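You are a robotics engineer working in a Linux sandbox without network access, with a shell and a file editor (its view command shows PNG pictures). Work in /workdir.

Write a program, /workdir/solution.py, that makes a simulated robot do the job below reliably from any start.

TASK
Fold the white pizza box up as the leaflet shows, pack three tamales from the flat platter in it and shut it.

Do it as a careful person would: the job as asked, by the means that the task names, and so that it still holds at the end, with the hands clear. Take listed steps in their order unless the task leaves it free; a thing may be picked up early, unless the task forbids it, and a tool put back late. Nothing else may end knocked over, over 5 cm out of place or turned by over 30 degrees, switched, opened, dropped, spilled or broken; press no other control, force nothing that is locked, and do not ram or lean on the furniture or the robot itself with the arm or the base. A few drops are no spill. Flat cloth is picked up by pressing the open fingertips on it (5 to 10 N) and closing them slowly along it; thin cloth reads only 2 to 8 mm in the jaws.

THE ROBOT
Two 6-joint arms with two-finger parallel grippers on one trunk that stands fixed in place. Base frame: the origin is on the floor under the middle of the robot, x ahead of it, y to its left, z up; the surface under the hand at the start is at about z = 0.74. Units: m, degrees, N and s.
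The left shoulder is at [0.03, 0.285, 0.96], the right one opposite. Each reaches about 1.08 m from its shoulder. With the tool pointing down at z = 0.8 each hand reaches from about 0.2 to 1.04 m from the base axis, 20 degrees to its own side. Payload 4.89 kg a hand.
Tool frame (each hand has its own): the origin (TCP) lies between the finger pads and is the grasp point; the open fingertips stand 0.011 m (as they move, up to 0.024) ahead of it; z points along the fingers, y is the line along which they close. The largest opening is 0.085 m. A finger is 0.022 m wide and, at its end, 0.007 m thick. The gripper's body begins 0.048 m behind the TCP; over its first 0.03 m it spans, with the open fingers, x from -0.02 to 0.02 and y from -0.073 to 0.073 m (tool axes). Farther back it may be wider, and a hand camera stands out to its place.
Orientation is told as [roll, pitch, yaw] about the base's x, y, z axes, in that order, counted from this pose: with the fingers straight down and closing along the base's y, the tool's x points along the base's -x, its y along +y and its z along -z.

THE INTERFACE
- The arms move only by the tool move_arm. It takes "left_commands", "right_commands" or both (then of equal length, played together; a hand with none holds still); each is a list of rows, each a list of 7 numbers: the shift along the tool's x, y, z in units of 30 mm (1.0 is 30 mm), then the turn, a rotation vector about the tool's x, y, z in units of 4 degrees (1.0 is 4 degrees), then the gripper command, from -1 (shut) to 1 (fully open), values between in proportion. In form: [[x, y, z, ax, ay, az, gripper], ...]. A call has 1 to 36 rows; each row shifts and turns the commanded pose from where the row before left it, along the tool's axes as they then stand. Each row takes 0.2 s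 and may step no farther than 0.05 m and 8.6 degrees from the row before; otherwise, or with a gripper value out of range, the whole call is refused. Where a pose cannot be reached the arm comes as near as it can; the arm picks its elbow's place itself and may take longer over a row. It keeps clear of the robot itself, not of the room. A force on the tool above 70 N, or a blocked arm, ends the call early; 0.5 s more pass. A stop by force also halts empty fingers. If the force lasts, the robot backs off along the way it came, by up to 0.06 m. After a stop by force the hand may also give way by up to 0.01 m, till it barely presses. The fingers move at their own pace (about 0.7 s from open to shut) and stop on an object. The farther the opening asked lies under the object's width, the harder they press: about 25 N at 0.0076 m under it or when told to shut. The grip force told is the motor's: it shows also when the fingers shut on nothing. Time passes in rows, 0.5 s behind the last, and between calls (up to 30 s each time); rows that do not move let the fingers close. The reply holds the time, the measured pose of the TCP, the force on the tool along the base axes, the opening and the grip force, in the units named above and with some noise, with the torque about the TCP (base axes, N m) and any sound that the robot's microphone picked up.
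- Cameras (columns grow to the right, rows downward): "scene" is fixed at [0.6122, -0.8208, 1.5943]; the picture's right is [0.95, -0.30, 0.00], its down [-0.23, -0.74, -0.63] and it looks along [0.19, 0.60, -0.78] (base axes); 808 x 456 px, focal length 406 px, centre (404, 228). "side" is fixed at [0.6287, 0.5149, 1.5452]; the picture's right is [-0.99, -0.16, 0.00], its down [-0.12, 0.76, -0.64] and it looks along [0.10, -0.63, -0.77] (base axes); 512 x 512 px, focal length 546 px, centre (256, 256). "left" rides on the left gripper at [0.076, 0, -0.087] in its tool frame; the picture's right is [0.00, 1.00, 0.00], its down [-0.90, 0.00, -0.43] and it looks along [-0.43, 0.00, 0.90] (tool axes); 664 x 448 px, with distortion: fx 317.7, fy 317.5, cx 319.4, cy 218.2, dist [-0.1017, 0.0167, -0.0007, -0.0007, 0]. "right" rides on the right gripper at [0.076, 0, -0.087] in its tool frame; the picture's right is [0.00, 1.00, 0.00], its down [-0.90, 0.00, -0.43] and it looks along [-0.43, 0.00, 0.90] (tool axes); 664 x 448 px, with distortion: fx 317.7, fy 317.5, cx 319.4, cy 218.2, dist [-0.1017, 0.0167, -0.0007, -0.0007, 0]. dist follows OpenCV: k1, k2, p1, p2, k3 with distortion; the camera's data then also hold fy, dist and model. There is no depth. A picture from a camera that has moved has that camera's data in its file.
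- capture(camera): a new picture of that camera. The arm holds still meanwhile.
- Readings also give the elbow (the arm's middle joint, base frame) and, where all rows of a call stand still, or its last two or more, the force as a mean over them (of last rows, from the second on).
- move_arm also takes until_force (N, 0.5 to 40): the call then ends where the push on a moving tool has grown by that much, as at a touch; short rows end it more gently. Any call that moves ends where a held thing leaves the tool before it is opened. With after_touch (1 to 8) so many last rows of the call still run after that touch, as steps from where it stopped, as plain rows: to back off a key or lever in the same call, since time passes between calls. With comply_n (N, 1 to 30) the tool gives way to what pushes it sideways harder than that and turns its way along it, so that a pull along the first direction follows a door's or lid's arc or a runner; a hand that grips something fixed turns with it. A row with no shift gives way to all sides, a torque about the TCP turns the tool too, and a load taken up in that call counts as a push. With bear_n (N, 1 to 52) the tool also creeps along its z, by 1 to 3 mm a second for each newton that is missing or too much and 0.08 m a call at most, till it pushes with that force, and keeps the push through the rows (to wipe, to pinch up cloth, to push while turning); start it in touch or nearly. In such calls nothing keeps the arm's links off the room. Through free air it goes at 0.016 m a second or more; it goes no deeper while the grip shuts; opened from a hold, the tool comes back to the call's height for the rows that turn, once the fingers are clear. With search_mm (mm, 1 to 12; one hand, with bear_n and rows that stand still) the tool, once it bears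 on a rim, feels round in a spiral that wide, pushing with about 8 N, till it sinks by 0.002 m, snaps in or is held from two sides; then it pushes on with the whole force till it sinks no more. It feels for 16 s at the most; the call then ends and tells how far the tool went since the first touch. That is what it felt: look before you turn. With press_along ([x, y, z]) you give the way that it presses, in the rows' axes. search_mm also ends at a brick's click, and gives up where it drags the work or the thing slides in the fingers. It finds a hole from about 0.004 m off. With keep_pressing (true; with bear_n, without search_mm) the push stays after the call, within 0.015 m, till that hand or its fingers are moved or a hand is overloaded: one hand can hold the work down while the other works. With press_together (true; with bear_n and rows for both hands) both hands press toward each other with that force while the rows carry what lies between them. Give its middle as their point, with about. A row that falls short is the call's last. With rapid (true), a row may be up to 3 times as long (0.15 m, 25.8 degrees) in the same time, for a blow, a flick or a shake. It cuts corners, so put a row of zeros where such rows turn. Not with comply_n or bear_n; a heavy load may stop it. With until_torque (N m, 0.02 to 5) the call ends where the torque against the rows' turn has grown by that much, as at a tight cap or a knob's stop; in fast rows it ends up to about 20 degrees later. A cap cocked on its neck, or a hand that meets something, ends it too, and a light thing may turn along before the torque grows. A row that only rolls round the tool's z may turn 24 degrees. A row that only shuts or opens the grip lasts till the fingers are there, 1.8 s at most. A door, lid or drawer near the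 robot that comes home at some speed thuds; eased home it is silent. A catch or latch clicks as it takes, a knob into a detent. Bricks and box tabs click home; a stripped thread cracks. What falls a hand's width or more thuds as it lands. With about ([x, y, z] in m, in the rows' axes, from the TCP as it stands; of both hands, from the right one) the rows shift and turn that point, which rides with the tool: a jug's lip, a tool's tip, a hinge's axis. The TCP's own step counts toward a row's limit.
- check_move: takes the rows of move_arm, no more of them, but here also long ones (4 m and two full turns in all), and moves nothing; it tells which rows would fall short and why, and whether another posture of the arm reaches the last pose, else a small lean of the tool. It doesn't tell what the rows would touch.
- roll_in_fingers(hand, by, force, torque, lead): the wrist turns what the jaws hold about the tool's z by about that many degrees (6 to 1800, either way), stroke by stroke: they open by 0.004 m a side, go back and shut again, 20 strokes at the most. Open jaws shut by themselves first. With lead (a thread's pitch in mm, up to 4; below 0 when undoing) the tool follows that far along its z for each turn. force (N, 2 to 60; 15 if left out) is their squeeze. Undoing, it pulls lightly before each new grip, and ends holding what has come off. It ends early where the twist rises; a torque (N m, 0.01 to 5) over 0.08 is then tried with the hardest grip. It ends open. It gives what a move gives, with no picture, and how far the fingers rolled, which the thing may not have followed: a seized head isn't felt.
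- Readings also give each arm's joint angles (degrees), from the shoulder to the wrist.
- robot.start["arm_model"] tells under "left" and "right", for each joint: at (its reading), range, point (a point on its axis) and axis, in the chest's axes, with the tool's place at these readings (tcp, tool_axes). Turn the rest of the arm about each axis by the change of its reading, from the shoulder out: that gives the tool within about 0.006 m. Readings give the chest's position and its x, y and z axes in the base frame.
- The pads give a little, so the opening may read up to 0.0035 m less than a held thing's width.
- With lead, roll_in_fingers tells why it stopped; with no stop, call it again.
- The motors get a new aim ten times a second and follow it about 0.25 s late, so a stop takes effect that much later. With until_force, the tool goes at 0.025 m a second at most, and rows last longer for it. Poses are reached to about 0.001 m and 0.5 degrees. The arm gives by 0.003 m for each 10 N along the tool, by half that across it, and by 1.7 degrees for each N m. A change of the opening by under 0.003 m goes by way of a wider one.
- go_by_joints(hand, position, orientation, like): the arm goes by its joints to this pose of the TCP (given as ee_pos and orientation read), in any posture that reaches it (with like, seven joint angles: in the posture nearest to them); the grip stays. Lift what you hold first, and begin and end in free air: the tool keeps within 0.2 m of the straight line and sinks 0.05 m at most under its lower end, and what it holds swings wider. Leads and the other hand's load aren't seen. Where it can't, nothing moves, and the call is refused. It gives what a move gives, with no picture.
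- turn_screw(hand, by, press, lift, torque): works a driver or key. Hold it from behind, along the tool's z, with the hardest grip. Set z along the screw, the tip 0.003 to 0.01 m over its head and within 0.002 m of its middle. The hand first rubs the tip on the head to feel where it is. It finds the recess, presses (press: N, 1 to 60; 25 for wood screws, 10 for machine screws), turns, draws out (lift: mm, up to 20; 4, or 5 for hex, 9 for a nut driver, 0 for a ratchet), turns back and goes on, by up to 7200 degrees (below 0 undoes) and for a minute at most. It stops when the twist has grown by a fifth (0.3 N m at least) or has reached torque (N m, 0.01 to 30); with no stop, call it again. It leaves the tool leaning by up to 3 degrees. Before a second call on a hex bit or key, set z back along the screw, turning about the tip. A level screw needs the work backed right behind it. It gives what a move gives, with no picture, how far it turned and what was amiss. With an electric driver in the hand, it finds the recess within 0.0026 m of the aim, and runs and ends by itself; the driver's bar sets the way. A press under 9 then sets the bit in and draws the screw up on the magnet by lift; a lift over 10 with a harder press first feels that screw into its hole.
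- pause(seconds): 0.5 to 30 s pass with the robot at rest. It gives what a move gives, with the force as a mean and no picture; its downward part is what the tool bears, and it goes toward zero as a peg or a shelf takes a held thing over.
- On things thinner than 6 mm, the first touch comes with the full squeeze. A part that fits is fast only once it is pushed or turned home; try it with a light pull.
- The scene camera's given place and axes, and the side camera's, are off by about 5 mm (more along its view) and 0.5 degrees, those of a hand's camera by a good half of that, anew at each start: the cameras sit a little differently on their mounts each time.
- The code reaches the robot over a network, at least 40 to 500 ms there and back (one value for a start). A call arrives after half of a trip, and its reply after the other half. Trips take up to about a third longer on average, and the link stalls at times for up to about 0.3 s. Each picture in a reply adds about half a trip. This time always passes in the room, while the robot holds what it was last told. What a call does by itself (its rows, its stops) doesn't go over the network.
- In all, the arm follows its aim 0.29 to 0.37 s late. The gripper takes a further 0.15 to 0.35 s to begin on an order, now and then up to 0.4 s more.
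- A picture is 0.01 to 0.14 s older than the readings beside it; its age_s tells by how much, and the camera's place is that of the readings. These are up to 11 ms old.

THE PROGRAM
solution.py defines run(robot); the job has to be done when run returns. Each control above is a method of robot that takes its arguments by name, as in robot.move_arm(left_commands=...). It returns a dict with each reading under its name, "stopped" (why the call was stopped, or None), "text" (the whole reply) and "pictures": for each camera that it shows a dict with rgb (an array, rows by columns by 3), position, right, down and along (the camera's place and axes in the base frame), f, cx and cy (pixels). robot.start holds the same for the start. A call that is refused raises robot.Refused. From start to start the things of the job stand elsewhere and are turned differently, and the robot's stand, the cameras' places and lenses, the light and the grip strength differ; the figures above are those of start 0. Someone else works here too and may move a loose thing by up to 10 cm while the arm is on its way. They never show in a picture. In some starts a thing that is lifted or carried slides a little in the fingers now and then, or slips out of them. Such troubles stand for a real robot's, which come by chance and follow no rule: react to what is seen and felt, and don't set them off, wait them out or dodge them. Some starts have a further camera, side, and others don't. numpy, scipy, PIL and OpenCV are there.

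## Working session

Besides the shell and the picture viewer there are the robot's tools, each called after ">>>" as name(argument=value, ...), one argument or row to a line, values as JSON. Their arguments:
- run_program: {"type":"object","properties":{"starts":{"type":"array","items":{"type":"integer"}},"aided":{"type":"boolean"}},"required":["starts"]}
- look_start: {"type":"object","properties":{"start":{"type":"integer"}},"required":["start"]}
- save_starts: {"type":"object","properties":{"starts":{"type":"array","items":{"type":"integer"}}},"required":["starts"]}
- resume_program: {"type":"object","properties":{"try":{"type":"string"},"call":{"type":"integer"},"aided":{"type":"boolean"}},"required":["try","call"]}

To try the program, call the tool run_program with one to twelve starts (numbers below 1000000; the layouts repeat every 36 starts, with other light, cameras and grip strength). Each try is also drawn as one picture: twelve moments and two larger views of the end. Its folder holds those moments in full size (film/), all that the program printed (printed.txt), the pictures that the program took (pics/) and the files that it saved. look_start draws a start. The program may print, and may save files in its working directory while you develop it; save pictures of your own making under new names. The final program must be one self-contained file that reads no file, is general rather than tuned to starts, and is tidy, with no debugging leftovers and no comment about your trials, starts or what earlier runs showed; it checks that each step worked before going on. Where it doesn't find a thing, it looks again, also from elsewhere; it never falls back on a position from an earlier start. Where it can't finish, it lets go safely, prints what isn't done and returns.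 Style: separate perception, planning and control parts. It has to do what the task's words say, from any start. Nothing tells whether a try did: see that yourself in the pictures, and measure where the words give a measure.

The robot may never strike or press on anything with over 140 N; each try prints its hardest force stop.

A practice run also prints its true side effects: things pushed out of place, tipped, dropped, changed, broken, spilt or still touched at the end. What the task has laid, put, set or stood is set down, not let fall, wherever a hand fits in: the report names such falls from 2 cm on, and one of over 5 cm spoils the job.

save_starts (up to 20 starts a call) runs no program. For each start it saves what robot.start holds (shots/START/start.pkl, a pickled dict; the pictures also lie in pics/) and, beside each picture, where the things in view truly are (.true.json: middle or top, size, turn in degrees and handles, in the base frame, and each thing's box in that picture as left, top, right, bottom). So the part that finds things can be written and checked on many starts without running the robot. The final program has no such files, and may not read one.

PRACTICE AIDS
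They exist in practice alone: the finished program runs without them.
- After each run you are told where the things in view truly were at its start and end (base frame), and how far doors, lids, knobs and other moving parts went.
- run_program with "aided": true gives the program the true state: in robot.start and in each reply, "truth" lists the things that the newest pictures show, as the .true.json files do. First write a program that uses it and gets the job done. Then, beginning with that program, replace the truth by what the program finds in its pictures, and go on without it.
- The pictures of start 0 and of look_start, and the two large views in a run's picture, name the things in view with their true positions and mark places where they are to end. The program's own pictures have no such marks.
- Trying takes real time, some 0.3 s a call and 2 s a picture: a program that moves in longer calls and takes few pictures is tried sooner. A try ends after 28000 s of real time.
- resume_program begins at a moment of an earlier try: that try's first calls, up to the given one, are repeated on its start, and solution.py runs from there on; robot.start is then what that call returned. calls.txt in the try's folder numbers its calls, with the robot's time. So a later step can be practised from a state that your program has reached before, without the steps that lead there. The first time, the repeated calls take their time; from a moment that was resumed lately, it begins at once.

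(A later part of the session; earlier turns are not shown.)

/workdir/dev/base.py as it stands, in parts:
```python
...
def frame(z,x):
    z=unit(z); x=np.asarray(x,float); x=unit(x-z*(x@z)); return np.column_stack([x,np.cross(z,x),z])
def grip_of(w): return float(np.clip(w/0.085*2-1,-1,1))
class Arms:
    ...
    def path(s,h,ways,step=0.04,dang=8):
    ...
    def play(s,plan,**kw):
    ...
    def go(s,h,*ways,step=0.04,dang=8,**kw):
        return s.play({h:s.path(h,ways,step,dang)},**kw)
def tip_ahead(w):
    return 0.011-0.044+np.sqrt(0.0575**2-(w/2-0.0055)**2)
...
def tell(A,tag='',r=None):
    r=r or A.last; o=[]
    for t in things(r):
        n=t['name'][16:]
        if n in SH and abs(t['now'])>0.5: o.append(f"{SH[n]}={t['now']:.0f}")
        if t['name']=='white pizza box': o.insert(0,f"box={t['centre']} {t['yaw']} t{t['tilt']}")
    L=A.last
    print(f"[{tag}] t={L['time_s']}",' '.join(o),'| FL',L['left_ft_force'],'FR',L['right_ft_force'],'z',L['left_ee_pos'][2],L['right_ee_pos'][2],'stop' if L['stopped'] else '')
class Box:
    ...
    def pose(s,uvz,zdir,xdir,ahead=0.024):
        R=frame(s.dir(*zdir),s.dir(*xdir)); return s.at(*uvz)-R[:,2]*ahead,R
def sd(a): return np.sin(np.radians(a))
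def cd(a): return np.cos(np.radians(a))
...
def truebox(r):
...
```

View /workdir/pics/a.png

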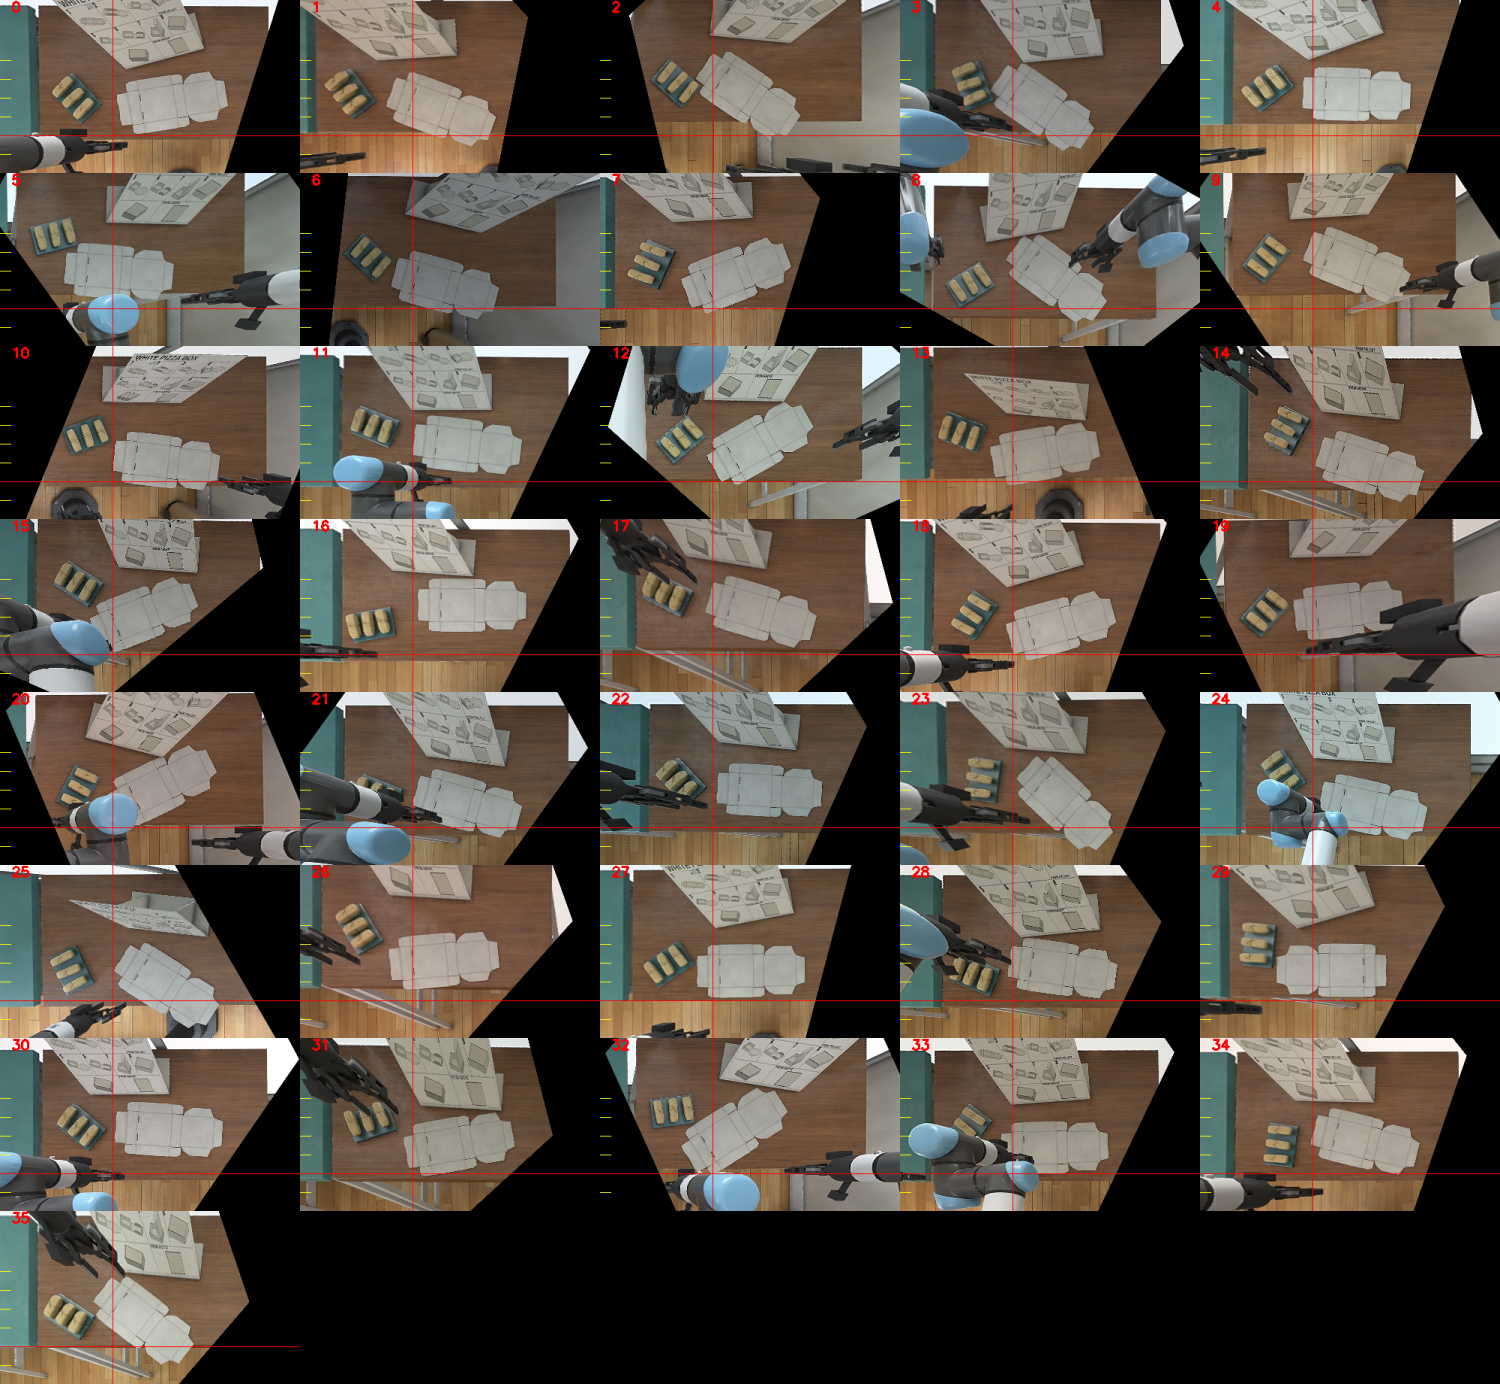

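```bash
cd /workdir; cat > dev/lsim.py <<'E'
"""Rough local model (own measurements) with the same call interface, for design only."""
import numpy as np, mujoco, cv2, pickle, copy
from scipy.spatial.transform import Rotation as Rot
from scipy.spatial import ConvexHull
R0=np.diag([-1.,1,-1]); T=2.9
def mir(P): return [(-u,v) for u,v in P]
def flip(P): return [(u,-v) for u,v in P]
def rect(a,b,c,d): return [(a,c),(b,c),(b,d),(a,d)]
EAR=[(89,88.1),(137.8,88.1),(137.8,130),(128,148),(89,148)]
WING=[(82,151.5),(88,153),(98,160),(110,172),(120,187),(127.5,201),(127.5,294),(82,312)]
PAN={ # name: parent, pivot, axis, polys, length
'':(None,(0,0),None,[rect(-86.5,86.5,-83,91.6),rect(-86.5,86.5,-91.6,-87.3),rect(-30,30,-87.3,-83),rect(66,86.5,-87.3,-83),rect(-86.5,-66,-87.3,-83)],0),
'right side':('',(86.5,0),(0,-1),[rect(86.5,139.7,-88.1,88.1)],176),
'left side':('',(-86.5,0),(0,1),[rect(-139.7,-86.5,-88.1,88.1)],176),
'right back ear':('right side',(113,88.1),(1,0),[EAR],49),
'right front ear':('right side',(113,-88.1),(-1,0),[flip(EAR)],49),
'left back ear':('left side',(-113,88.1),(1,0),[mir(EAR)],49),
'left front ear':('left side',(-113,-88.1),(-1,0),[flip(mir(EAR))],49),
'front wall':('',(0,-91.6),(-1,0),[rect(-87.5,87.5,-144.6,-91.6)],173),
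'wall top':('front wall',(0,-144.6),(-1,0),[rect(-84,84,-151.4,-144.6)],168),
'inner wall':('wall top',(0,-151.4),(-1,0),[[(-83.5,-151.4),(83.5,-151.4),(81,-202.6),(-81,-202.6)],rect(32,64,-205.2,-202.6),rect(-64,-32,-205.2,-202.6)],168),
'back wall':('',(0,91.6),(1,0),[rect(-86.5,86.5,91.6,144.6)],173),
'lid':('back wall',(0,144.6),(1,0),[rect(-83,83,144.6,317.5)],165),
'right lid wing':('lid',(82,231),(0,-1),[WING],160),
'left lid wing':('lid',(-82,231),(0,1),[mir(WING)],160),
'lid flap':('lid',(0,317.5),(1,0),[[(-79,317.5),(79,317.5),(66,362.5),(-66,362.5)]],158)}
def f(v): return ' '.join(f'{x:.6f}' for x in v)
def hand(h):
    G='friction="0.78" priority="2" contype="2" conaffinity="%d"'%(1)
    s=f'<body name="{h}" gravcomp="1"><freejoint name="{h}"/><inertial pos="0 0 0" mass="2" diaginertia=".01 .01 .01"/>'
    H=G.replace('0.78','0.5')
    s+=f'<geom name="{h}_body" type="cylinder" size=".039 .085" pos="0 0 -.17" {H}/><geom name="{h}_palm" type="box" size=".018 .036 .012" pos="0 0 -.075" {H}/>'
    s+=f'<geom name="{h}_cam" type="box" size=".016 .016 .014" pos=".082 0 -.099" euler="0 -25 0" {H}/><geom name="{h}_stalk" type="capsule" size=".006" fromto=".04 0 -.12 .08 0 -.102" {H}/><geom name="{h}_block" type="box" size=".012 .02 .018" pos="-.045 0 -.097" {H}/>'
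    for k,y in (('a',1),('b',-1)):
        s+=f'''<body pos="0 {y*.0132} -.0776" gravcomp="1"><joint name="{h}{k}" axis="{y} 0 0" armature=".002" damping=".3"/><inertial pos="0 0 0" mass=".05" diaginertia="1e-5 1e-5 1e-5"/>
        <geom name="{h}_link{k}" type="box" size=".0185 .005 .032" pos="0 {y*.0185} .022" euler="{-y*40} 0 0" {H}/>
        <body pos="0 {y*.037} .044" gravcomp="1"><joint name="{h}{k}2" axis="{-y} 0 0" armature=".002"/><inertial pos="0 0 0" mass=".05" diaginertia="1e-5 1e-5 1e-5"/>
        <geom name="{h}_pad{k}" type="box" size=".011 .0035 .01875" pos="0 {-y*.0042} .02585" {G}/>
        <geom name="{h}_back{k}" type="box" size=".008 .0025 .018" pos="0 {y*.0017} .02" {H}/>
        <geom name="{h}_fol{k}" type="box" size=".0135 .014 .006" pos="0 {y*.010} -.003" euler="{-y*20} 0 0" {H}/></body></body>
        <body pos="0 {y*.0306} -.0836" gravcomp="1"><joint name="{h}{k}3" axis="{y} 0 0" armature=".002"/><inertial pos="0 0 0" mass=".05" diaginertia="1e-5 1e-5 1e-5"/>
        <geom name="{h}_drv{k}" type="capsule" size=".007" fromto="0 0 0 0 {y*.0315} -.004" {H}/><geom name="{h}_cpl{k}" type="capsule" size=".007" fromto="0 {y*.0315} -.004 0 {y*.0376} .0435" {H}/></body>'''
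    return s+'</body>'
def xml(c,yaw,tam,edge,mu):
    meshes=''
    def body(n):
        nonlocal meshes
        par,pv,ax,polys,L=PAN[n]; s=''
        if par is None: s=f'<body name="base" pos="{c[0]} {c[1]} {0.74+T/2000}" euler="0 0 {yaw}"><freejoint name="box"/>'
        else:
            pp=PAN[par][1]; s=f'<body name="{n}" pos="{(pv[0]-pp[0])/1000} {(pv[1]-pp[1])/1000} 0"><joint name="{n}" axis="{ax[0]} {ax[1]} 0" armature="2e-5" damping="{L*2.5e-5}" frictionloss="{L*6e-5}" range="-120 178" solreffriction="0.004 1" solimpfriction=".99 .999 .001"/>'
        for i,P in enumerate(polys):
            V=np.array([(u-pv[0],v-pv[1],z) for u,v in P for z in(-T/2,T/2)])/1000; lo,hi=V.min(0),V.max(0)
            a=f'name="{n or "base"}{i}" density="170" friction="{mu}" priority="1" contype="1" conaffinity="1"'
            if len(P)==4 and len({u for u,v in P})==2 and len({v for u,v in P})==2: s+=f'<geom type="box" pos="{f((lo+hi)/2)}" size="{f((hi-lo)/2)}" {a}/>'
            else: meshes+=f'<mesh name="{n}{i}" vertex="{f(V.ravel())}"/>'; s+=f'<geom type="mesh" mesh="{n}{i}" {a}/>'
        return s+''.join(body(k) for k in PAN if PAN[k][0]==n)+'</body>'
    b=body(''); eq=''; act=''
    for h in('left','right'):
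        for j in('b','a2','b2','a3','b3'): eq+=f'<joint joint1="{h}{j}" joint2="{h}a" solref="0.004 1" solimp=".99 .999 .001"/>'
        act+=f'<position joint="{h}a" kp="40" forcerange="-2.6 2.6"/>'
    ts=''.join(f'<body name="t{i}" pos="{t[0]} {t[1]} .7596" euler="0 0 {t[2]}"><freejoint/><geom name="tam{i}" type="box" size=".06 .0195 .0115" mass=".09" friction=".6" contype="1" conaffinity="1"/></body>' for i,t in enumerate(tam))
    pl=f'<geom name="platter" type="box" size=".075 .11 .004" pos="{np.mean([t[0] for t in tam])} {np.mean([t[1] for t in tam])} .744" euler="0 0 {np.mean([t[2] for t in tam])}"/>' if tam else ''
    return f'''<mujoco><option timestep="0.001" cone="elliptic" impratio="20" integrator="implicitfast" noslip_iterations="0"/><default><geom solref="0.003 1" solimp=".99 .999 .0005"/></default>
<asset>{meshes}</asset><worldbody><geom name="table" type="box" size=".35 .6 .02" pos="{edge+.35} -.2 .72"/>{pl}{b}{ts}{hand('left')}{hand('right')}</worldbody><equality>{eq}</equality><actuator>{act}</actuator></mujoco>'''
def jang(w): return np.radians(40.06)-np.arcsin((w/2-0.0055)/0.0575)
class Refused(Exception): pass
class Sim:
    Refused=Refused
    def __init__(s,c=(0.72,-0.17),yaw=180,tam=(),edge=0.58,mu=0.35,poses=None,kscale=1.):
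        s.m=m=mujoco.MjModel.from_xml_string(xml(c,yaw,tam,edge,mu)); s.d=d=mujoco.MjData(m); s.nt=len(tam)
        s.names=[n for n in PAN if n]; s.j=np.array([m.joint(n).id for n in s.names]); s.qa=m.jnt_qposadr[s.j]
        s.L=np.array([PAN[n][4] for n in s.names])/176*kscale; s.mx=np.zeros(14); s.pl=np.zeros(14)
        s.cmd={}; s.aim={}; s.g={}; s.w={}; s.F={}; s.log=[]; s.frames=[]; s.hits={}
        for h,p in(('left',(0.55,0.2,1.0)),('right',(0.55,-0.3,1.0))):
            a=m.joint(h).qposadr[0]; d.qpos[a:a+3]=p; d.qpos[a+3:a+7]=np.roll(Rot.from_matrix(R0).as_quat(),1)
            s.cmd[h]=(np.array(p),R0.copy()); s.aim[h]=(np.array(p),Rot.from_matrix(R0)); s.g[h]=1.; s.w[h]=0.085; s.F[h]=np.zeros(3)
            v=m.joint(h).dofadr[0]; m.dof_damping[v:v+3]=110; m.dof_damping[v+3:v+6]=1.2
        s.crease(0); mujoco.mj_forward(m,d); s.start=s.reply(); s.tf=0; s.every=None
    def crease(s,dt):
        q=np.degrees(s.d.qpos[s.qa]); s.mx=np.maximum(s.mx,q)
        s.pl=np.maximum(s.pl,0.57*(s.mx-15)); s.pl+=np.maximum(0,0.66*(q-15)-s.pl)*dt/2.5
        mx=np.maximum(s.mx,15); Tq=0.16+0.075*np.exp(-(mx-15)/50)
        s.m.jnt_stiffness[s.j]=s.L*Tq/np.radians(mx-0.57*(mx-15)); s.m.qpos_spring[s.qa]=np.radians(s.pl)
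    def step(s,target,dur,until=None):
        m,d=s.m,s.d; n=int(round(dur/0.01)); st={h:(s.cmd[h][0].copy(),s.cmd[h][1].copy()) for h in s.cmd}
        rv={h:Rot.from_matrix(st[h][1].T@target[h][1]).as_rotvec() for h in target}
        for i in range(1,n+1):
            for h in target: s.cmd[h]=(st[h][0]+(target[h][0]-st[h][0])*i/n,st[h][1]@Rot.from_rotvec(rv[h]*i/n).as_matrix())
            s.crease(0.01); Q={}
            for k,h in enumerate(('left','right')):
                p,R=s.aim[h]; p=p+(s.cmd[h][0]-p)*0.09; R=R*Rot.from_rotvec((R.inv()*Rot.from_matrix(s.cmd[h][1])).as_rotvec()*0.09); s.aim[h]=(p,R)
                s.w[h]+=np.clip((s.g[h]+1)/2*0.085-0.002*(s.g[h]<-0.99)-s.w[h],-0.0012,0.0012); d.ctrl[k]=jang(s.w[h]); Q[h]=np.roll(R.as_quat(),1)
            for _ in range(2):
                for h in Q:
                    b=d.body(h); F=(s.aim[h][0]-b.xpos)*[2900,2900,1650]; e=np.zeros(3); mujoco.mju_subQuat(e,Q[h],b.xquat)
                    d.xfrc_applied[b.id,:3]=F; d.xfrc_applied[b.id,3:]=b.xmat.reshape(3,3)@e*34
                mujoco.mj_step(m,d,5)
            if i%5==0: s.contacts()
            if s.every and d.time>s.tf: s.tf=d.time+s.every; s.snap()
            if until:
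                s.contacts()
                if any(np.linalg.norm(s.F[h]-until[1][h])>until[0] for h in target): return True
        s.log.append({h:s.cmd[h] for h in s.cmd})
    def contacts(s):
        m,d=s.m,s.d; F={h:np.zeros(3) for h in s.F}; w=np.zeros(6)
        for i,c in enumerate(d.contact):
            n=[m.geom(g).name for g in c.geom]
            for k in(0,1):
                h=n[k].split('_')[0]
                if h in F and '_' in n[k]:
                    mujoco.mj_contactForce(m,d,i,w); F[h]+=c.frame.reshape(3,3).T@w[:3]*(1 if k else -1)
                    if 'pad' not in n[k] and w[0]>0.3: key=(n[k],n[1-k]); s.hits[key]=round(max(s.hits.get(key,0),w[0]),1)
        s.F=F
    def move_arm(s,left_commands=None,right_commands=None,until_force=None,**kw):
        rows={h:r for h,r in(('left',left_commands),('right',right_commands)) if r}; n=len(list(rows.values())[0]); stop=None
        assert n<=36 and all(len(r)==n for r in rows.values())
        s.contacts(); until=(until_force,dict(s.F)) if until_force else None
        for i in range(n):
            tg={}; dur=0.2
            for h,r in rows.items():
                r=np.array(r[i]); p,R=s.cmd[h]; assert np.linalg.norm(r[:3])*.03<=.0501 and np.linalg.norm(r[3:6])*4<=(8.61 if r[[0,1,2,3,4]].any() else 24),r
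                tg[h]=(p+R@r[:3]*0.03,R@Rot.from_rotvec(r[3:6]*4,degrees=True).as_matrix()); s.g[h]=r[6]
                if until: dur=max(dur,np.linalg.norm(r[:3])*.03/0.025)
            if s.step(tg,dur,until):
                stop='force changed'
                for h in rows: s.cmd[h]=(s.d.body(h).xpos.copy(),s.cmd[h][1])
                break
        s.step({},0.6); r=s.reply(); r['stopped']=stop; return r
    def pause(s,seconds): s.step({},seconds); return s.reply()
    def capture(s,camera): return dict(s.reply(),pictures={})
    def reply(s):
        m,d=s.m,s.d; s.contacts(); r=dict(stopped=None,text='',time_s=round(d.time,1),pictures={})
        for h in s.F:
            b=d.body(h); r[h+'_ee_pos']=np.round(b.xpos,4).tolist(); r[h+'_orientation']=Rot.from_matrix(b.xmat.reshape(3,3)@R0).as_euler('xyz',degrees=True).round(1).tolist()
            r[h+'_ft_force']=s.F[h].round(1).tolist(); r[h+'_opening']=round(max(0,2*(0.0575*np.sin(np.radians(40.06)-d.joint(h+'a').qpos[0])+0.0055)),4); r[h+'_grip_force']=0.; r[h+'_torque']=[0,0,0]
        b=d.body('base'); R=b.xmat.reshape(3,3)
        t=[dict(name='white pizza box',centre=b.xpos.round(3).tolist(),yaw=round(np.degrees(np.arctan2(R[1,0],R[0,0]))),tilt=round(np.degrees(np.arccos(min(1,R[2,2])))))]
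        t+=[dict(name='white pizza box '+n,pivot=d.body(n).xpos.round(4).tolist(),now=round(np.degrees(d.joint(n).qpos[0]),1)) for n in s.names]
        for i in range(s.nt):
            b=d.body(f't{i}'); R=b.xmat.reshape(3,3); t.append(dict(name='tamale',centre=b.xpos.round(3).tolist(),yaw=round(np.degrees(np.arctan2(R[1,0],R[0,0])))))
        r['truth']=t; return r
    def save(s,path): pickle.dump(s,open(path,'wb'))
    def polys(s):
        m,d=s.m,s.d; out=[]
        for g in range(m.ngeom):
            n=m.geom(g).name; t=m.geom_type[g]; z=m.geom_size[g]
            if n=='table': continue
            if t==6: V=np.array([(a,b,c) for a in(-1,1) for b in(-1,1) for c in(-1,1)])*z
            elif t==7: i=m.geom_dataid[g]; V=m.mesh_vert[m.mesh_vertadr[i]:m.mesh_vertadr[i]+m.mesh_vertnum[i]].astype(float)
            else: V=np.array([(z[0]*np.cos(a),z[0]*np.sin(a),c*z[1]) for a in np.arange(10)*np.pi/5 for c in(-1,1)])
            col=(90,90,200) if n.startswith('left_') else (90,170,90) if n.startswith('right_') else (220,180,90) if n.startswith('tam') else (60,120,140) if n=='platter' else (235,235,225) if not any(k in n for k in('ear','wing','flap','inner')) else (240,200,190)
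            out.append((V@d.geom_xmat[g].reshape(3,3).T+d.geom_xpos[g],col))
        return out
    def render(s,az,el,cen=(0,0,40),scale=1.2,size=(380,300)):
        b=s.d.body('base'); R=b.xmat.reshape(3,3); yaw=np.arctan2(R[1,0],R[0,0]); Rz=Rot.from_euler('z',yaw).as_matrix()
        c=b.xpos+Rz@np.array(cen)/1000; a=np.radians(az)+yaw; e=np.radians(el)
        w=np.array([np.cos(a)*np.cos(e),np.sin(a)*np.cos(e),np.sin(e)]); x=np.array([-np.sin(a),np.cos(a),0]); y=np.cross(w,x); M=np.array([x,-y,w])
        W,H=size; im=np.full((H,W,3),70,np.uint8); zb=np.full((H,W),-9.); ids=np.zeros((H,W),np.int32); X,Y=np.meshgrid(np.arange(W),np.arange(H))
        for k,(V,col) in enumerate(s.polys()):
            P=(V-c)@M.T*1000*scale+[W/2,H/2,0]; lo=np.clip(np.floor(P.min(0)[:2]).astype(int),0,size); hi=np.clip(np.ceil(P.max(0)[:2]).astype(int)+1,0,size)
            if (hi<=lo).any(): continue
            E=np.unique(ConvexHull(P).equations.round(5),axis=0); sl=np.s_[lo[1]:hi[1],lo[0]:hi[0]]
            D=-(E[:,0,None,None]*X[sl]+E[:,1,None,None]*Y[sl]+E[:,3,None,None]); nz=E[:,2]; fr=nz>1e-4; bk=nz<-1e-4
            Zf=D[fr]/nz[fr,None,None]; zf=Zf.min(0); ok=(zf>=(D[bk]/nz[bk,None,None]).max(0))&(D[~fr&~bk]>=0).all(0)&(zf/1e4>zb[sl])
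            fi=Zf.argmin(0); sh=0.65+0.35*(E[fr][:,:3]@np.array([-.3,-.6,.74]))[fi]
            im[sl][ok]=(sh[ok][:,None]*col).clip(0,255); zb[sl][ok]=zf[ok]/1e4; ids[sl][ok]=k+1
        im[:-1,:-1][(ids[:-1,:-1]!=ids[1:,:-1])|(ids[:-1,:-1]!=ids[:-1,1:])]=20
        cv2.putText(im,f'{s.d.time:.1f}',(3,12),0,.4,(255,255,0)); return im
    views=[(-35,30,(0,0,50),1.0)]
    def snap(s): s.frames+= [s.render(*v) for v in s.views]
    def film(s,path,cols=4):
        F=s.frames+[np.zeros_like(s.frames[0])]*(-len(s.frames)%cols)
        cv2.imwrite(path,np.vstack([np.hstack(F[i:i+cols]) for i in range(0,len(F),cols)])[:,:,::-1]); s.frames=[]
E
cat > dev/steps.py <<'E'
S1=[(None,)]
def tilt_pose(B,uvz,lean,xdir,ahead):
    """lean: (du,dv) degrees that the hand leans toward, from the tip"""
    return B.pose(uvz,(-np.tan(np.radians(lean[0])),-np.tan(np.radians(lean[1])),-1),xdir,ahead)
def fold_side(A,robot,s,first):
    B=truebox(A.last)
    P=lambda u,z: B.pose((s*(u+11),35,z),(0,0,-1),(1,0,0))
    H=lambda z,u=0: tilt_pose(B,(s*(-12+u),-35,z),(0,-28),(0,-1,0),tip_ahead(0.03))
    A.play({'left':A.path('left',[(*H(90 if first else 20),grip_of(0.03)),H(15)]),'right':A.path('right',[(*P(146,80),-1),P(146,12)])})
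    A.play({'left':A.path('left',[H(4.5),H(-14)],0.008),'right':A.path('right',[P(143,0.3)],0.004)})
    r=53.2-7.5
    A.play({'left':A.path('left',[H(-14,4)],0.002),'right':A.path('right',[P(86.5+r,0.3)]+[P(86.5+r*cd(a),.5+r*sd(a)) for a in range(7,57,7)],0.007)}); tell(A,'lift')
    A.play({'left':A.path('left',[H(-5,0)],0.004),'right':A.path('right',[P(128,46),P(150,28),P(146,4)],0.02)}); tell(A,'rel')
    B=truebox(A.last)
    arc=lambda b,r=34:P(86.5+r*cd(b)+1.5*sd(b),1.5+r*sd(b)-1.5*cd(b))
    A.go('right',*[P(86.5+53.2*cd(a)+1.5*sd(a),min(32,53.2*sd(a)-15)) for a in range(20,91,10)],*[arc(b) for b in (100,112,124,134,140)]); 
    A.last=robot.pause(seconds=5); tell(A,'held')
    A.go('right',arc(120),arc(100),P(110,40),P(120,80)); tell(A,'rel')
    if not first: A.go('left',H(8),H(90))
    else: A.go('left',H(20))
def ear_path(B,s,e,peak,side=80):
    """s: side sign, e: +1 back, -1 front"""
    out=[]; z=22; hu=86.5+35/np.tan(np.radians(side))
    for phi in list(np.arange(0,peak-8,20))+[peak]:
        n=np.array([cd(phi),sd(phi)]); t=np.array([-sd(phi),cd(phi)])
        c=np.array([hu,88.1])+t*42+n*(1.5+11*abs(n[0])+9*abs(n[1])+(7 if phi==0 else 0))
        out.append((s*c[0],e*c[1]))
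    f=lambda c,z:B.pose((c[0],c[1],z),(0,0,-1),(1,0,0))
    return [f(out[0],75)]+[f(c,z) for c in out],f(out[-1],75)
def fold_ears(A,robot,e,peak=145):
    B=truebox(A.last); push,hold=('right','left') if e>0 else ('left','right')
    H=lambda z: tilt_pose(B,(0,-e*15,z),(0,-e*24),(0,-e,0),tip_ahead(0.03))
    for s in (1,-1):
        ws,up=ear_path(B,s,e,peak)
        if s==1:
            A.play({hold:A.path(hold,[(*H(90),grip_of(0.03))]),push:A.path(push,[(*ws[0],-1)])})
            A.go(hold,H(15),H(0),step=0.025)
        A.go(push,*ws,*S1*4,step=0.03); tell(A,'ear')
        A.go(push,up); tell(A,'rel')
    if e>0: A.go(hold,H(8),H(90))
    return H
E
cat > dev/lt.py <<'E'
import sys,time; sys.path.insert(0,'/workdir/dev')
from lsim import Sim; import pickle
exec(open('/workdir/dev/base.py').read()); exec(open('/workdir/dev/steps.py').read())
def load(n):
    r=pickle.load(open(f'/workdir/dev/{n}.pkl','rb')); r.start=r.reply(); r.hits={}; r.frames=[]; A=Arms(r)
    for h in A.p: A.p[h],A.R[h]=r.cmd[h]; A.g[h]=r.g[h]
    return r,A
E
cat > dev/t1.py <<'E'
exec(open('/workdir/dev/lt.py').read())
t=time.time(); r=Sim(); A=Arms(r)
fold_side(A,r,1,True); fold_side(A,r,-1,False); r.snap(); r.save('dev/s1.pkl'); print(r.hits,time.time()-t)
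r.every=3
fold_ears(A,r,1); fold_ears(A,r,-1); r.every=None; r.snap(); print(r.hits,time.time()-t)
r.film('pics/a.png'); r.save('dev/s2.pkl')
E
python3 dev/t1.py
```

```text
[lift] t=7.6 box=[0.721, -0.17, 0.741] -179 t0 RS=55 | FL [12.5, 0.7, 36.3] FR [-12.2, -2.3, 10.4] z 0.769 0.8087 
[rel] t=9.2 box=[0.721, -0.17, 0.741] -179 t0 RS=23 | FL [0.9, 0.7, 21.5] FR [0.0, 0.0, 0.0] z 0.769 0.768 
[held] t=17.4 box=[0.724, -0.17, 0.741] -179 t0 RS=125 RB=-5 RF=-5 | FL [2.9, 0.8, 21.5] FR [-11.3, -1.2, 8.1] z 0.769 0.7934 
[rel] t=19.0 box=[0.724, -0.17, 0.741] -179 t0 RS=75 | FL [2.9, 0.8, 21.5] FR [0.0, 0.0, 0.0] z 0.769 0.8439 
[lift] t=26.6 box=[0.723, -0.17, 0.741] -180 t0 RS=73 LS=55 | FL [-12.4, 0.5, 36.4] FR [12.2, -2.1, 10.4] z 0.769 0.8087 
[rel] t=28.2 box=[0.723, -0.17, 0.741] -180 t0 RS=72 LS=23 | FL [-0.8, 0.6, 21.5] FR [0.0, 0.0, 0.0] z 0.769 0.768 
[held] t=36.4 box=[0.72, -0.17, 0.741] -180 t0 RS=72 LS=125 LB=-5 LF=-4 | FL [-2.5, 0.6, 21.5] FR [10.8, -0.7, 8.0] z 0.769 0.7934 
[rel] t=38.0 box=[0.72, -0.17, 0.741] -180 t0 RS=72 LS=75 | FL [-2.4, 0.6, 21.5] FR [0.0, 0.0, 0.0] z 0.769 0.8439 
{} 49.3382523059845
[ear] t=46.2 box=[0.718, -0.163, 0.741] 178 t0 RS=75 LS=72 | FL [-0.4, 4.2, 12.1] FR [0.0, 0.0, 0.0] z 0.769 0.786 
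[rel] t=47.2 box=[0.718, -0.163, 0.741] 178 t0 RS=74 LS=72 | FL [-0.4, 4.2, 12.1] FR [0.0, 0.0, 0.0] z 0.769 0.8389 
[ear] t=51.8 box=[0.718, -0.163, 0.741] 178 t0 RS=73 LS=72 LB=143 | FL [-0.3, 3.9, 12.1] FR [-0.4, -1.5, 0.3] z 0.769 0.7862 
[rel] t=52.8 box=[0.718, -0.163, 0.741] 178 t0 RS=73 LS=68 LB=79 | FL [-0.3, 3.9, 12.1] FR [0.0, 0.0, 0.0] z 0.769 0.8389 
[ear] t=62.0 box=[0.721, -0.175, 0.741] -179 t0 RS=75 LS=71 LB=78 | FL [0.0, 0.0, 0.0] FR [-0.2, -4.2, 12.1] z 0.786 0.769 
[rel] t=63.0 box=[0.721, -0.175, 0.741] -179 t0 RS=75 LS=71 LB=78 | FL [0.0, 0.0, 0.0] FR [-0.2, -4.1, 12.1] z 0.8389 0.769 
[ear] t=67.6 box=[0.721, -0.175, 0.741] -179 t0 RS=73 LS=74 LB=78 LF=135 | FL [-0.2, 1.6, 0.3] FR [-0.2, -3.8, 12.1] z 0.7862 0.769 
[rel] t=68.6 box=[0.721, -0.175, 0.741] -179 t0 RS=73 LS=68 LB=78 LF=74 | FL [0.0, 0.0, 0.0] FR [-0.2, -3.8, 12.1] z 0.8389 0.769 
{('right_backa', 'left back ear0'): np.float64(3.2), ('left_backb', 'left front ear0'): np.float64(2.7)} 81.97009468078613
```

```bash
cd /workdir; ls; ls dev runs; cat dev/base.py; cat dev/steps.py; cat dev/t1.py; cat dev/lt.py
```

```text
__pycache__
dev
last.sh
mk.sh
pics
runs
shots
solution.py
start0
summ.py
dev:
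base.py
e1.py
e2.py
e3.py
e4.py
geo.py
lsim.py
lt.py
rect.py
s1.pkl
s2.pkl
steps.py
t1.py

runs:
003_start0
004_start0
005_start0
006_start0
007_start0
008_start0
009_start0
010_start0
011_start0
import numpy as np, cv2, time
from scipy.spatial.transform import Rotation as Rot, Slerp
R0=np.diag([-1.,1,-1])
def unit(v):
    v=np.asarray(v,float); return v/np.linalg.norm(v)
def rot(axis,deg): return Rot.from_rotvec(unit(axis)*np.radians(deg)).as_matrix()
def from_rpy(o): return Rot.from_euler('xyz',o,degrees=True).as_matrix()@R0
def to_rpy(R): return Rot.from_matrix(R@R0).as_euler('xyz',degrees=True)
def frame(z,x):
    z=unit(z); x=np.asarray(x,float); x=unit(x-z*(x@z)); return np.column_stack([x,np.cross(z,x),z])
def grip_of(w): return float(np.clip(w/0.085*2-1,-1,1))
class Arms:
    def __init__(s,robot):
        s.r=robot; s.last=robot.start
        s.p={h:np.array(s.last[h+'_ee_pos']) for h in('left','right')}
        s.R={h:from_rpy(s.last[h+'_orientation']) for h in('left','right')}
        s.g={h:(grip_of(s.last[h+'_opening']) if s.last[h+'_opening']>0.003 else -1.) for h in('left','right')}
    def meas(s,h): return np.array(s.last[h+'_ee_pos']),from_rpy(s.last[h+'_orientation'])
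    def sync(s,h): s.p[h],s.R[h]=s.meas(h)
    def rows(s,h,poses):
        p,R=s.p[h],s.R[h]; out=[]
        for q,Q,g in poses:
            out.append([*(R.T@(q-p)/0.03),*(Rot.from_matrix(R.T@Q).as_rotvec(degrees=True)/4),g]); p,R=q,Q
        return [[float(v) for v in r] for r in out]
    def path(s,h,ways,step=0.04,dang=8):
        p,R,g=s.p[h],s.R[h],s.g[h]; out=[]
        for w in ways:
            q=p if w[0] is None else np.asarray(w[0],float); Q=R if len(w)<2 or w[1] is None else w[1]
            g=g if len(w)<3 or w[2] is None else w[2]
            rv=Rot.from_matrix(R.T@Q).as_rotvec()
            n=int(max(1,np.ceil(np.linalg.norm(q-p)/step-1e-6),np.ceil(np.degrees(np.linalg.norm(rv))/dang-1e-6)))
            for i in range(1,n+1): out.append((p+(q-p)*i/n,R@Rot.from_rotvec(rv*i/n).as_matrix(),g))
            p,R=q,Q
        return out
    def play(s,plan,**kw):
        n=max(len(v) for v in plan.values())
        plan={h:v+[v[-1]]*(n-len(v)) for h,v in plan.items()}
        for i in range(0,n,36):
            a={h+'_commands':s.rows(h,v[i:i+36]) for h,v in plan.items()}
            s.last=s.r.move_arm(**a,**kw)
            for h,v in plan.items(): s.p[h],s.R[h],s.g[h]=v[i:i+36][-1]
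            if s.last['stopped']:
                print('STOPPED',s.last['stopped'])
                for h in plan: s.sync(h)
                break
        return s.last
    def go(s,h,*ways,step=0.04,dang=8,**kw):
        return s.play({h:s.path(h,ways,step,dang)},**kw)
def tip_ahead(w):
    return 0.011-0.044+np.sqrt(0.0575**2-(w/2-0.0055)**2)
SH={'right side':'RS','left side':'LS','right front ear':'RF','left front ear':'LF','right back ear':'RB','left back ear':'LB','front wall':'FW','wall top':'WT','inner wall':'IW','back wall':'BW','lid':'LID','right lid wing':'RW','left lid wing':'LW','lid flap':'FL'}
def things(r):
    t=r.get('truth',[])
    if isinstance(t,dict): t=t.get('things',t)
    return t
def tell(A,tag='',r=None):
    r=r or A.last; o=[]
    for t in things(r):
        n=t['name'][16:]
        if n in SH and abs(t['now'])>0.5: o.append(f"{SH[n]}={t['now']:.0f}")
        if t['name']=='white pizza box': o.insert(0,f"box={t['centre']} {t['yaw']} t{t['tilt']}")
    L=A.last
    print(f"[{tag}] t={L['time_s']}",' '.join(o),'| FL',L['left_ft_force'],'FR',L['right_ft_force'],'z',L['left_ee_pos'][2],L['right_ee_pos'][2],'stop' if L['stopped'] else '')
class Box:
    def __init__(s,c,yaw,z=0.74):
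        s.o=np.array([c[0],c[1],z]); s.R=rot((0,0,1),yaw); s.U,s.V,s.Z=s.R.T
    def at(s,u,v,z): return s.o+s.R@np.array([u,v,z])/1000
    def dir(s,u,v,z): return s.R@np.array([u,v,z],float)
    def pose(s,uvz,zdir,xdir,ahead=0.024):
        R=frame(s.dir(*zdir),s.dir(*xdir)); return s.at(*uvz)-R[:,2]*ahead,R
def sd(a): return np.sin(np.radians(a))
def cd(a): return np.cos(np.radians(a))
PIV={'right side':(86.5,0),'left side':(-86.5,0),'front wall':(0,-91.6),'back wall':(0,91.6)}
def truebox(r):
    T={t['name'][16:]:t for t in things(r) if t['name'].startswith('white pizza box')}
    a=[(0,0)];b=[T['']['centre'][:2]]
    for n,uv in PIV.items():
        if n in T: a.append(uv); b.append(T[n]['pivot'][:2])
    a=np.array(a)/1000; b=np.array(b)
    y0=np.radians(T['']['yaw'])
    H=(a-a.mean(0)).T@(b-b.mean(0))+0.01*np.array([[np.cos(y0),np.sin(y0)],[0,0]])
    y=np.arctan2(H[0,1]-H[1,0],H[0,0]+H[1,1]); R=np.array([[np.cos(y),-np.sin(y)],[np.sin(y),np.cos(y)]])
    return Box(b.mean(0)-R@a.mean(0),np.degrees(y))
def ang(r,k):
    for t in things(r):
        if SH.get(t['name'][16:])==k: return t['now']

def cam_at(c,look,up):
    look=unit(look); Rc=frame(look,np.cross(look,up))
    C=np.array([[0,1,0],[-0.9028,0,-0.43],[-0.43,0,0.9028]]).T
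    R=Rot.from_matrix(Rc@C.T).as_matrix()
    return np.array(c)-R@np.array([0.076,0,-0.087]),R
S1=[(None,)]
def tilt_pose(B,uvz,lean,xdir,ahead):
    """lean: (du,dv) degrees that the hand leans toward, from the tip"""
    return B.pose(uvz,(-np.tan(np.radians(lean[0])),-np.tan(np.radians(lean[1])),-1),xdir,ahead)
def fold_side(A,robot,s,first):
    B=truebox(A.last)
    P=lambda u,z: B.pose((s*(u+11),35,z),(0,0,-1),(1,0,0))
    H=lambda z,u=0: tilt_pose(B,(s*(-12+u),-35,z),(0,-28),(0,-1,0),tip_ahead(0.03))
    A.play({'left':A.path('left',[(*H(90 if first else 20),grip_of(0.03)),H(15)]),'right':A.path('right',[(*P(146,80),-1),P(146,12)])})
    A.play({'left':A.path('left',[H(4.5),H(-14)],0.008),'right':A.path('right',[P(143,0.3)],0.004)})
    r=53.2-7.5
    A.play({'left':A.path('left',[H(-14,4)],0.002),'right':A.path('right',[P(86.5+r,0.3)]+[P(86.5+r*cd(a),.5+r*sd(a)) for a in range(7,57,7)],0.007)}); tell(A,'lift')
    A.play({'left':A.path('left',[H(-5,0)],0.004),'right':A.path('right',[P(128,46),P(150,28),P(146,4)],0.02)}); tell(A,'rel')
    B=truebox(A.last)
    arc=lambda b,r=34:P(86.5+r*cd(b)+1.5*sd(b),1.5+r*sd(b)-1.5*cd(b))
    A.go('right',*[P(86.5+53.2*cd(a)+1.5*sd(a),min(32,53.2*sd(a)-15)) for a in range(20,91,10)],*[arc(b) for b in (100,112,124,134,140)]); 
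    A.last=robot.pause(seconds=5); tell(A,'held')
    A.go('right',arc(120),arc(100),P(110,40),P(120,80)); tell(A,'rel')
    if not first: A.go('left',H(8),H(90))
    else: A.go('left',H(20))
def ear_path(B,s,e,peak,side=80):
    """s: side sign, e: +1 back, -1 front"""
    out=[]; z=22; hu=86.5+35/np.tan(np.radians(side))
    for phi in list(np.arange(0,peak-8,20))+[peak]:
        n=np.array([cd(phi),sd(phi)]); t=np.array([-sd(phi),cd(phi)])
        c=np.array([hu,88.1])+t*42+n*(1.5+11*abs(n[0])+9*abs(n[1])+(7 if phi==0 else 0))
        out.append((s*c[0],e*c[1]))
    f=lambda c,z:B.pose((c[0],c[1],z),(0,0,-1),(1,0,0))
    return [f(out[0],75)]+[f(c,z) for c in out],f(out[-1],75)
def fold_ears(A,robot,e,peak=145):
    B=truebox(A.last); push,hold=('right','left') if e>0 else ('left','right')
    H=lambda z: tilt_pose(B,(0,-e*15,z),(0,-e*24),(0,-e,0),tip_ahead(0.03))
    for s in (1,-1):
        ws,up=ear_path(B,s,e,peak)
        if s==1:
            A.play({hold:A.path(hold,[(*H(90),grip_of(0.03))]),push:A.path(push,[(*ws[0],-1)])})
            A.go(hold,H(15),H(0),step=0.025)
        A.go(push,*ws,*S1*4,step=0.03); tell(A,'ear')
        A.go(push,up); tell(A,'rel')
    if e>0: A.go(hold,H(8),H(90))
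    return H
exec(open('/workdir/dev/lt.py').read())
t=time.time(); r=Sim(); A=Arms(r)
fold_side(A,r,1,True); fold_side(A,r,-1,False); r.snap(); r.save('dev/s1.pkl'); print(r.hits,time.time()-t)
r.every=3
fold_ears(A,r,1); fold_ears(A,r,-1); r.every=None; r.snap(); print(r.hits,time.time()-t)
r.film('pics/a.png'); r.save('dev/s2.pkl')
import sys,time; sys.path.insert(0,'/workdir/dev')
from lsim import Sim; import pickle
exec(open('/workdir/dev/base.py').read()); exec(open('/workdir/dev/steps.py').read())
def load(n):
    r=pickle.load(open(f'/workdir/dev/{n}.pkl','rb')); r.start=r.reply(); r.hits={}; r.frames=[]; A=Arms(r)
    for h in A.p: A.p[h],A.R[h]=r.cmd[h]; A.g[h]=r.g[h]
    return r,A
```

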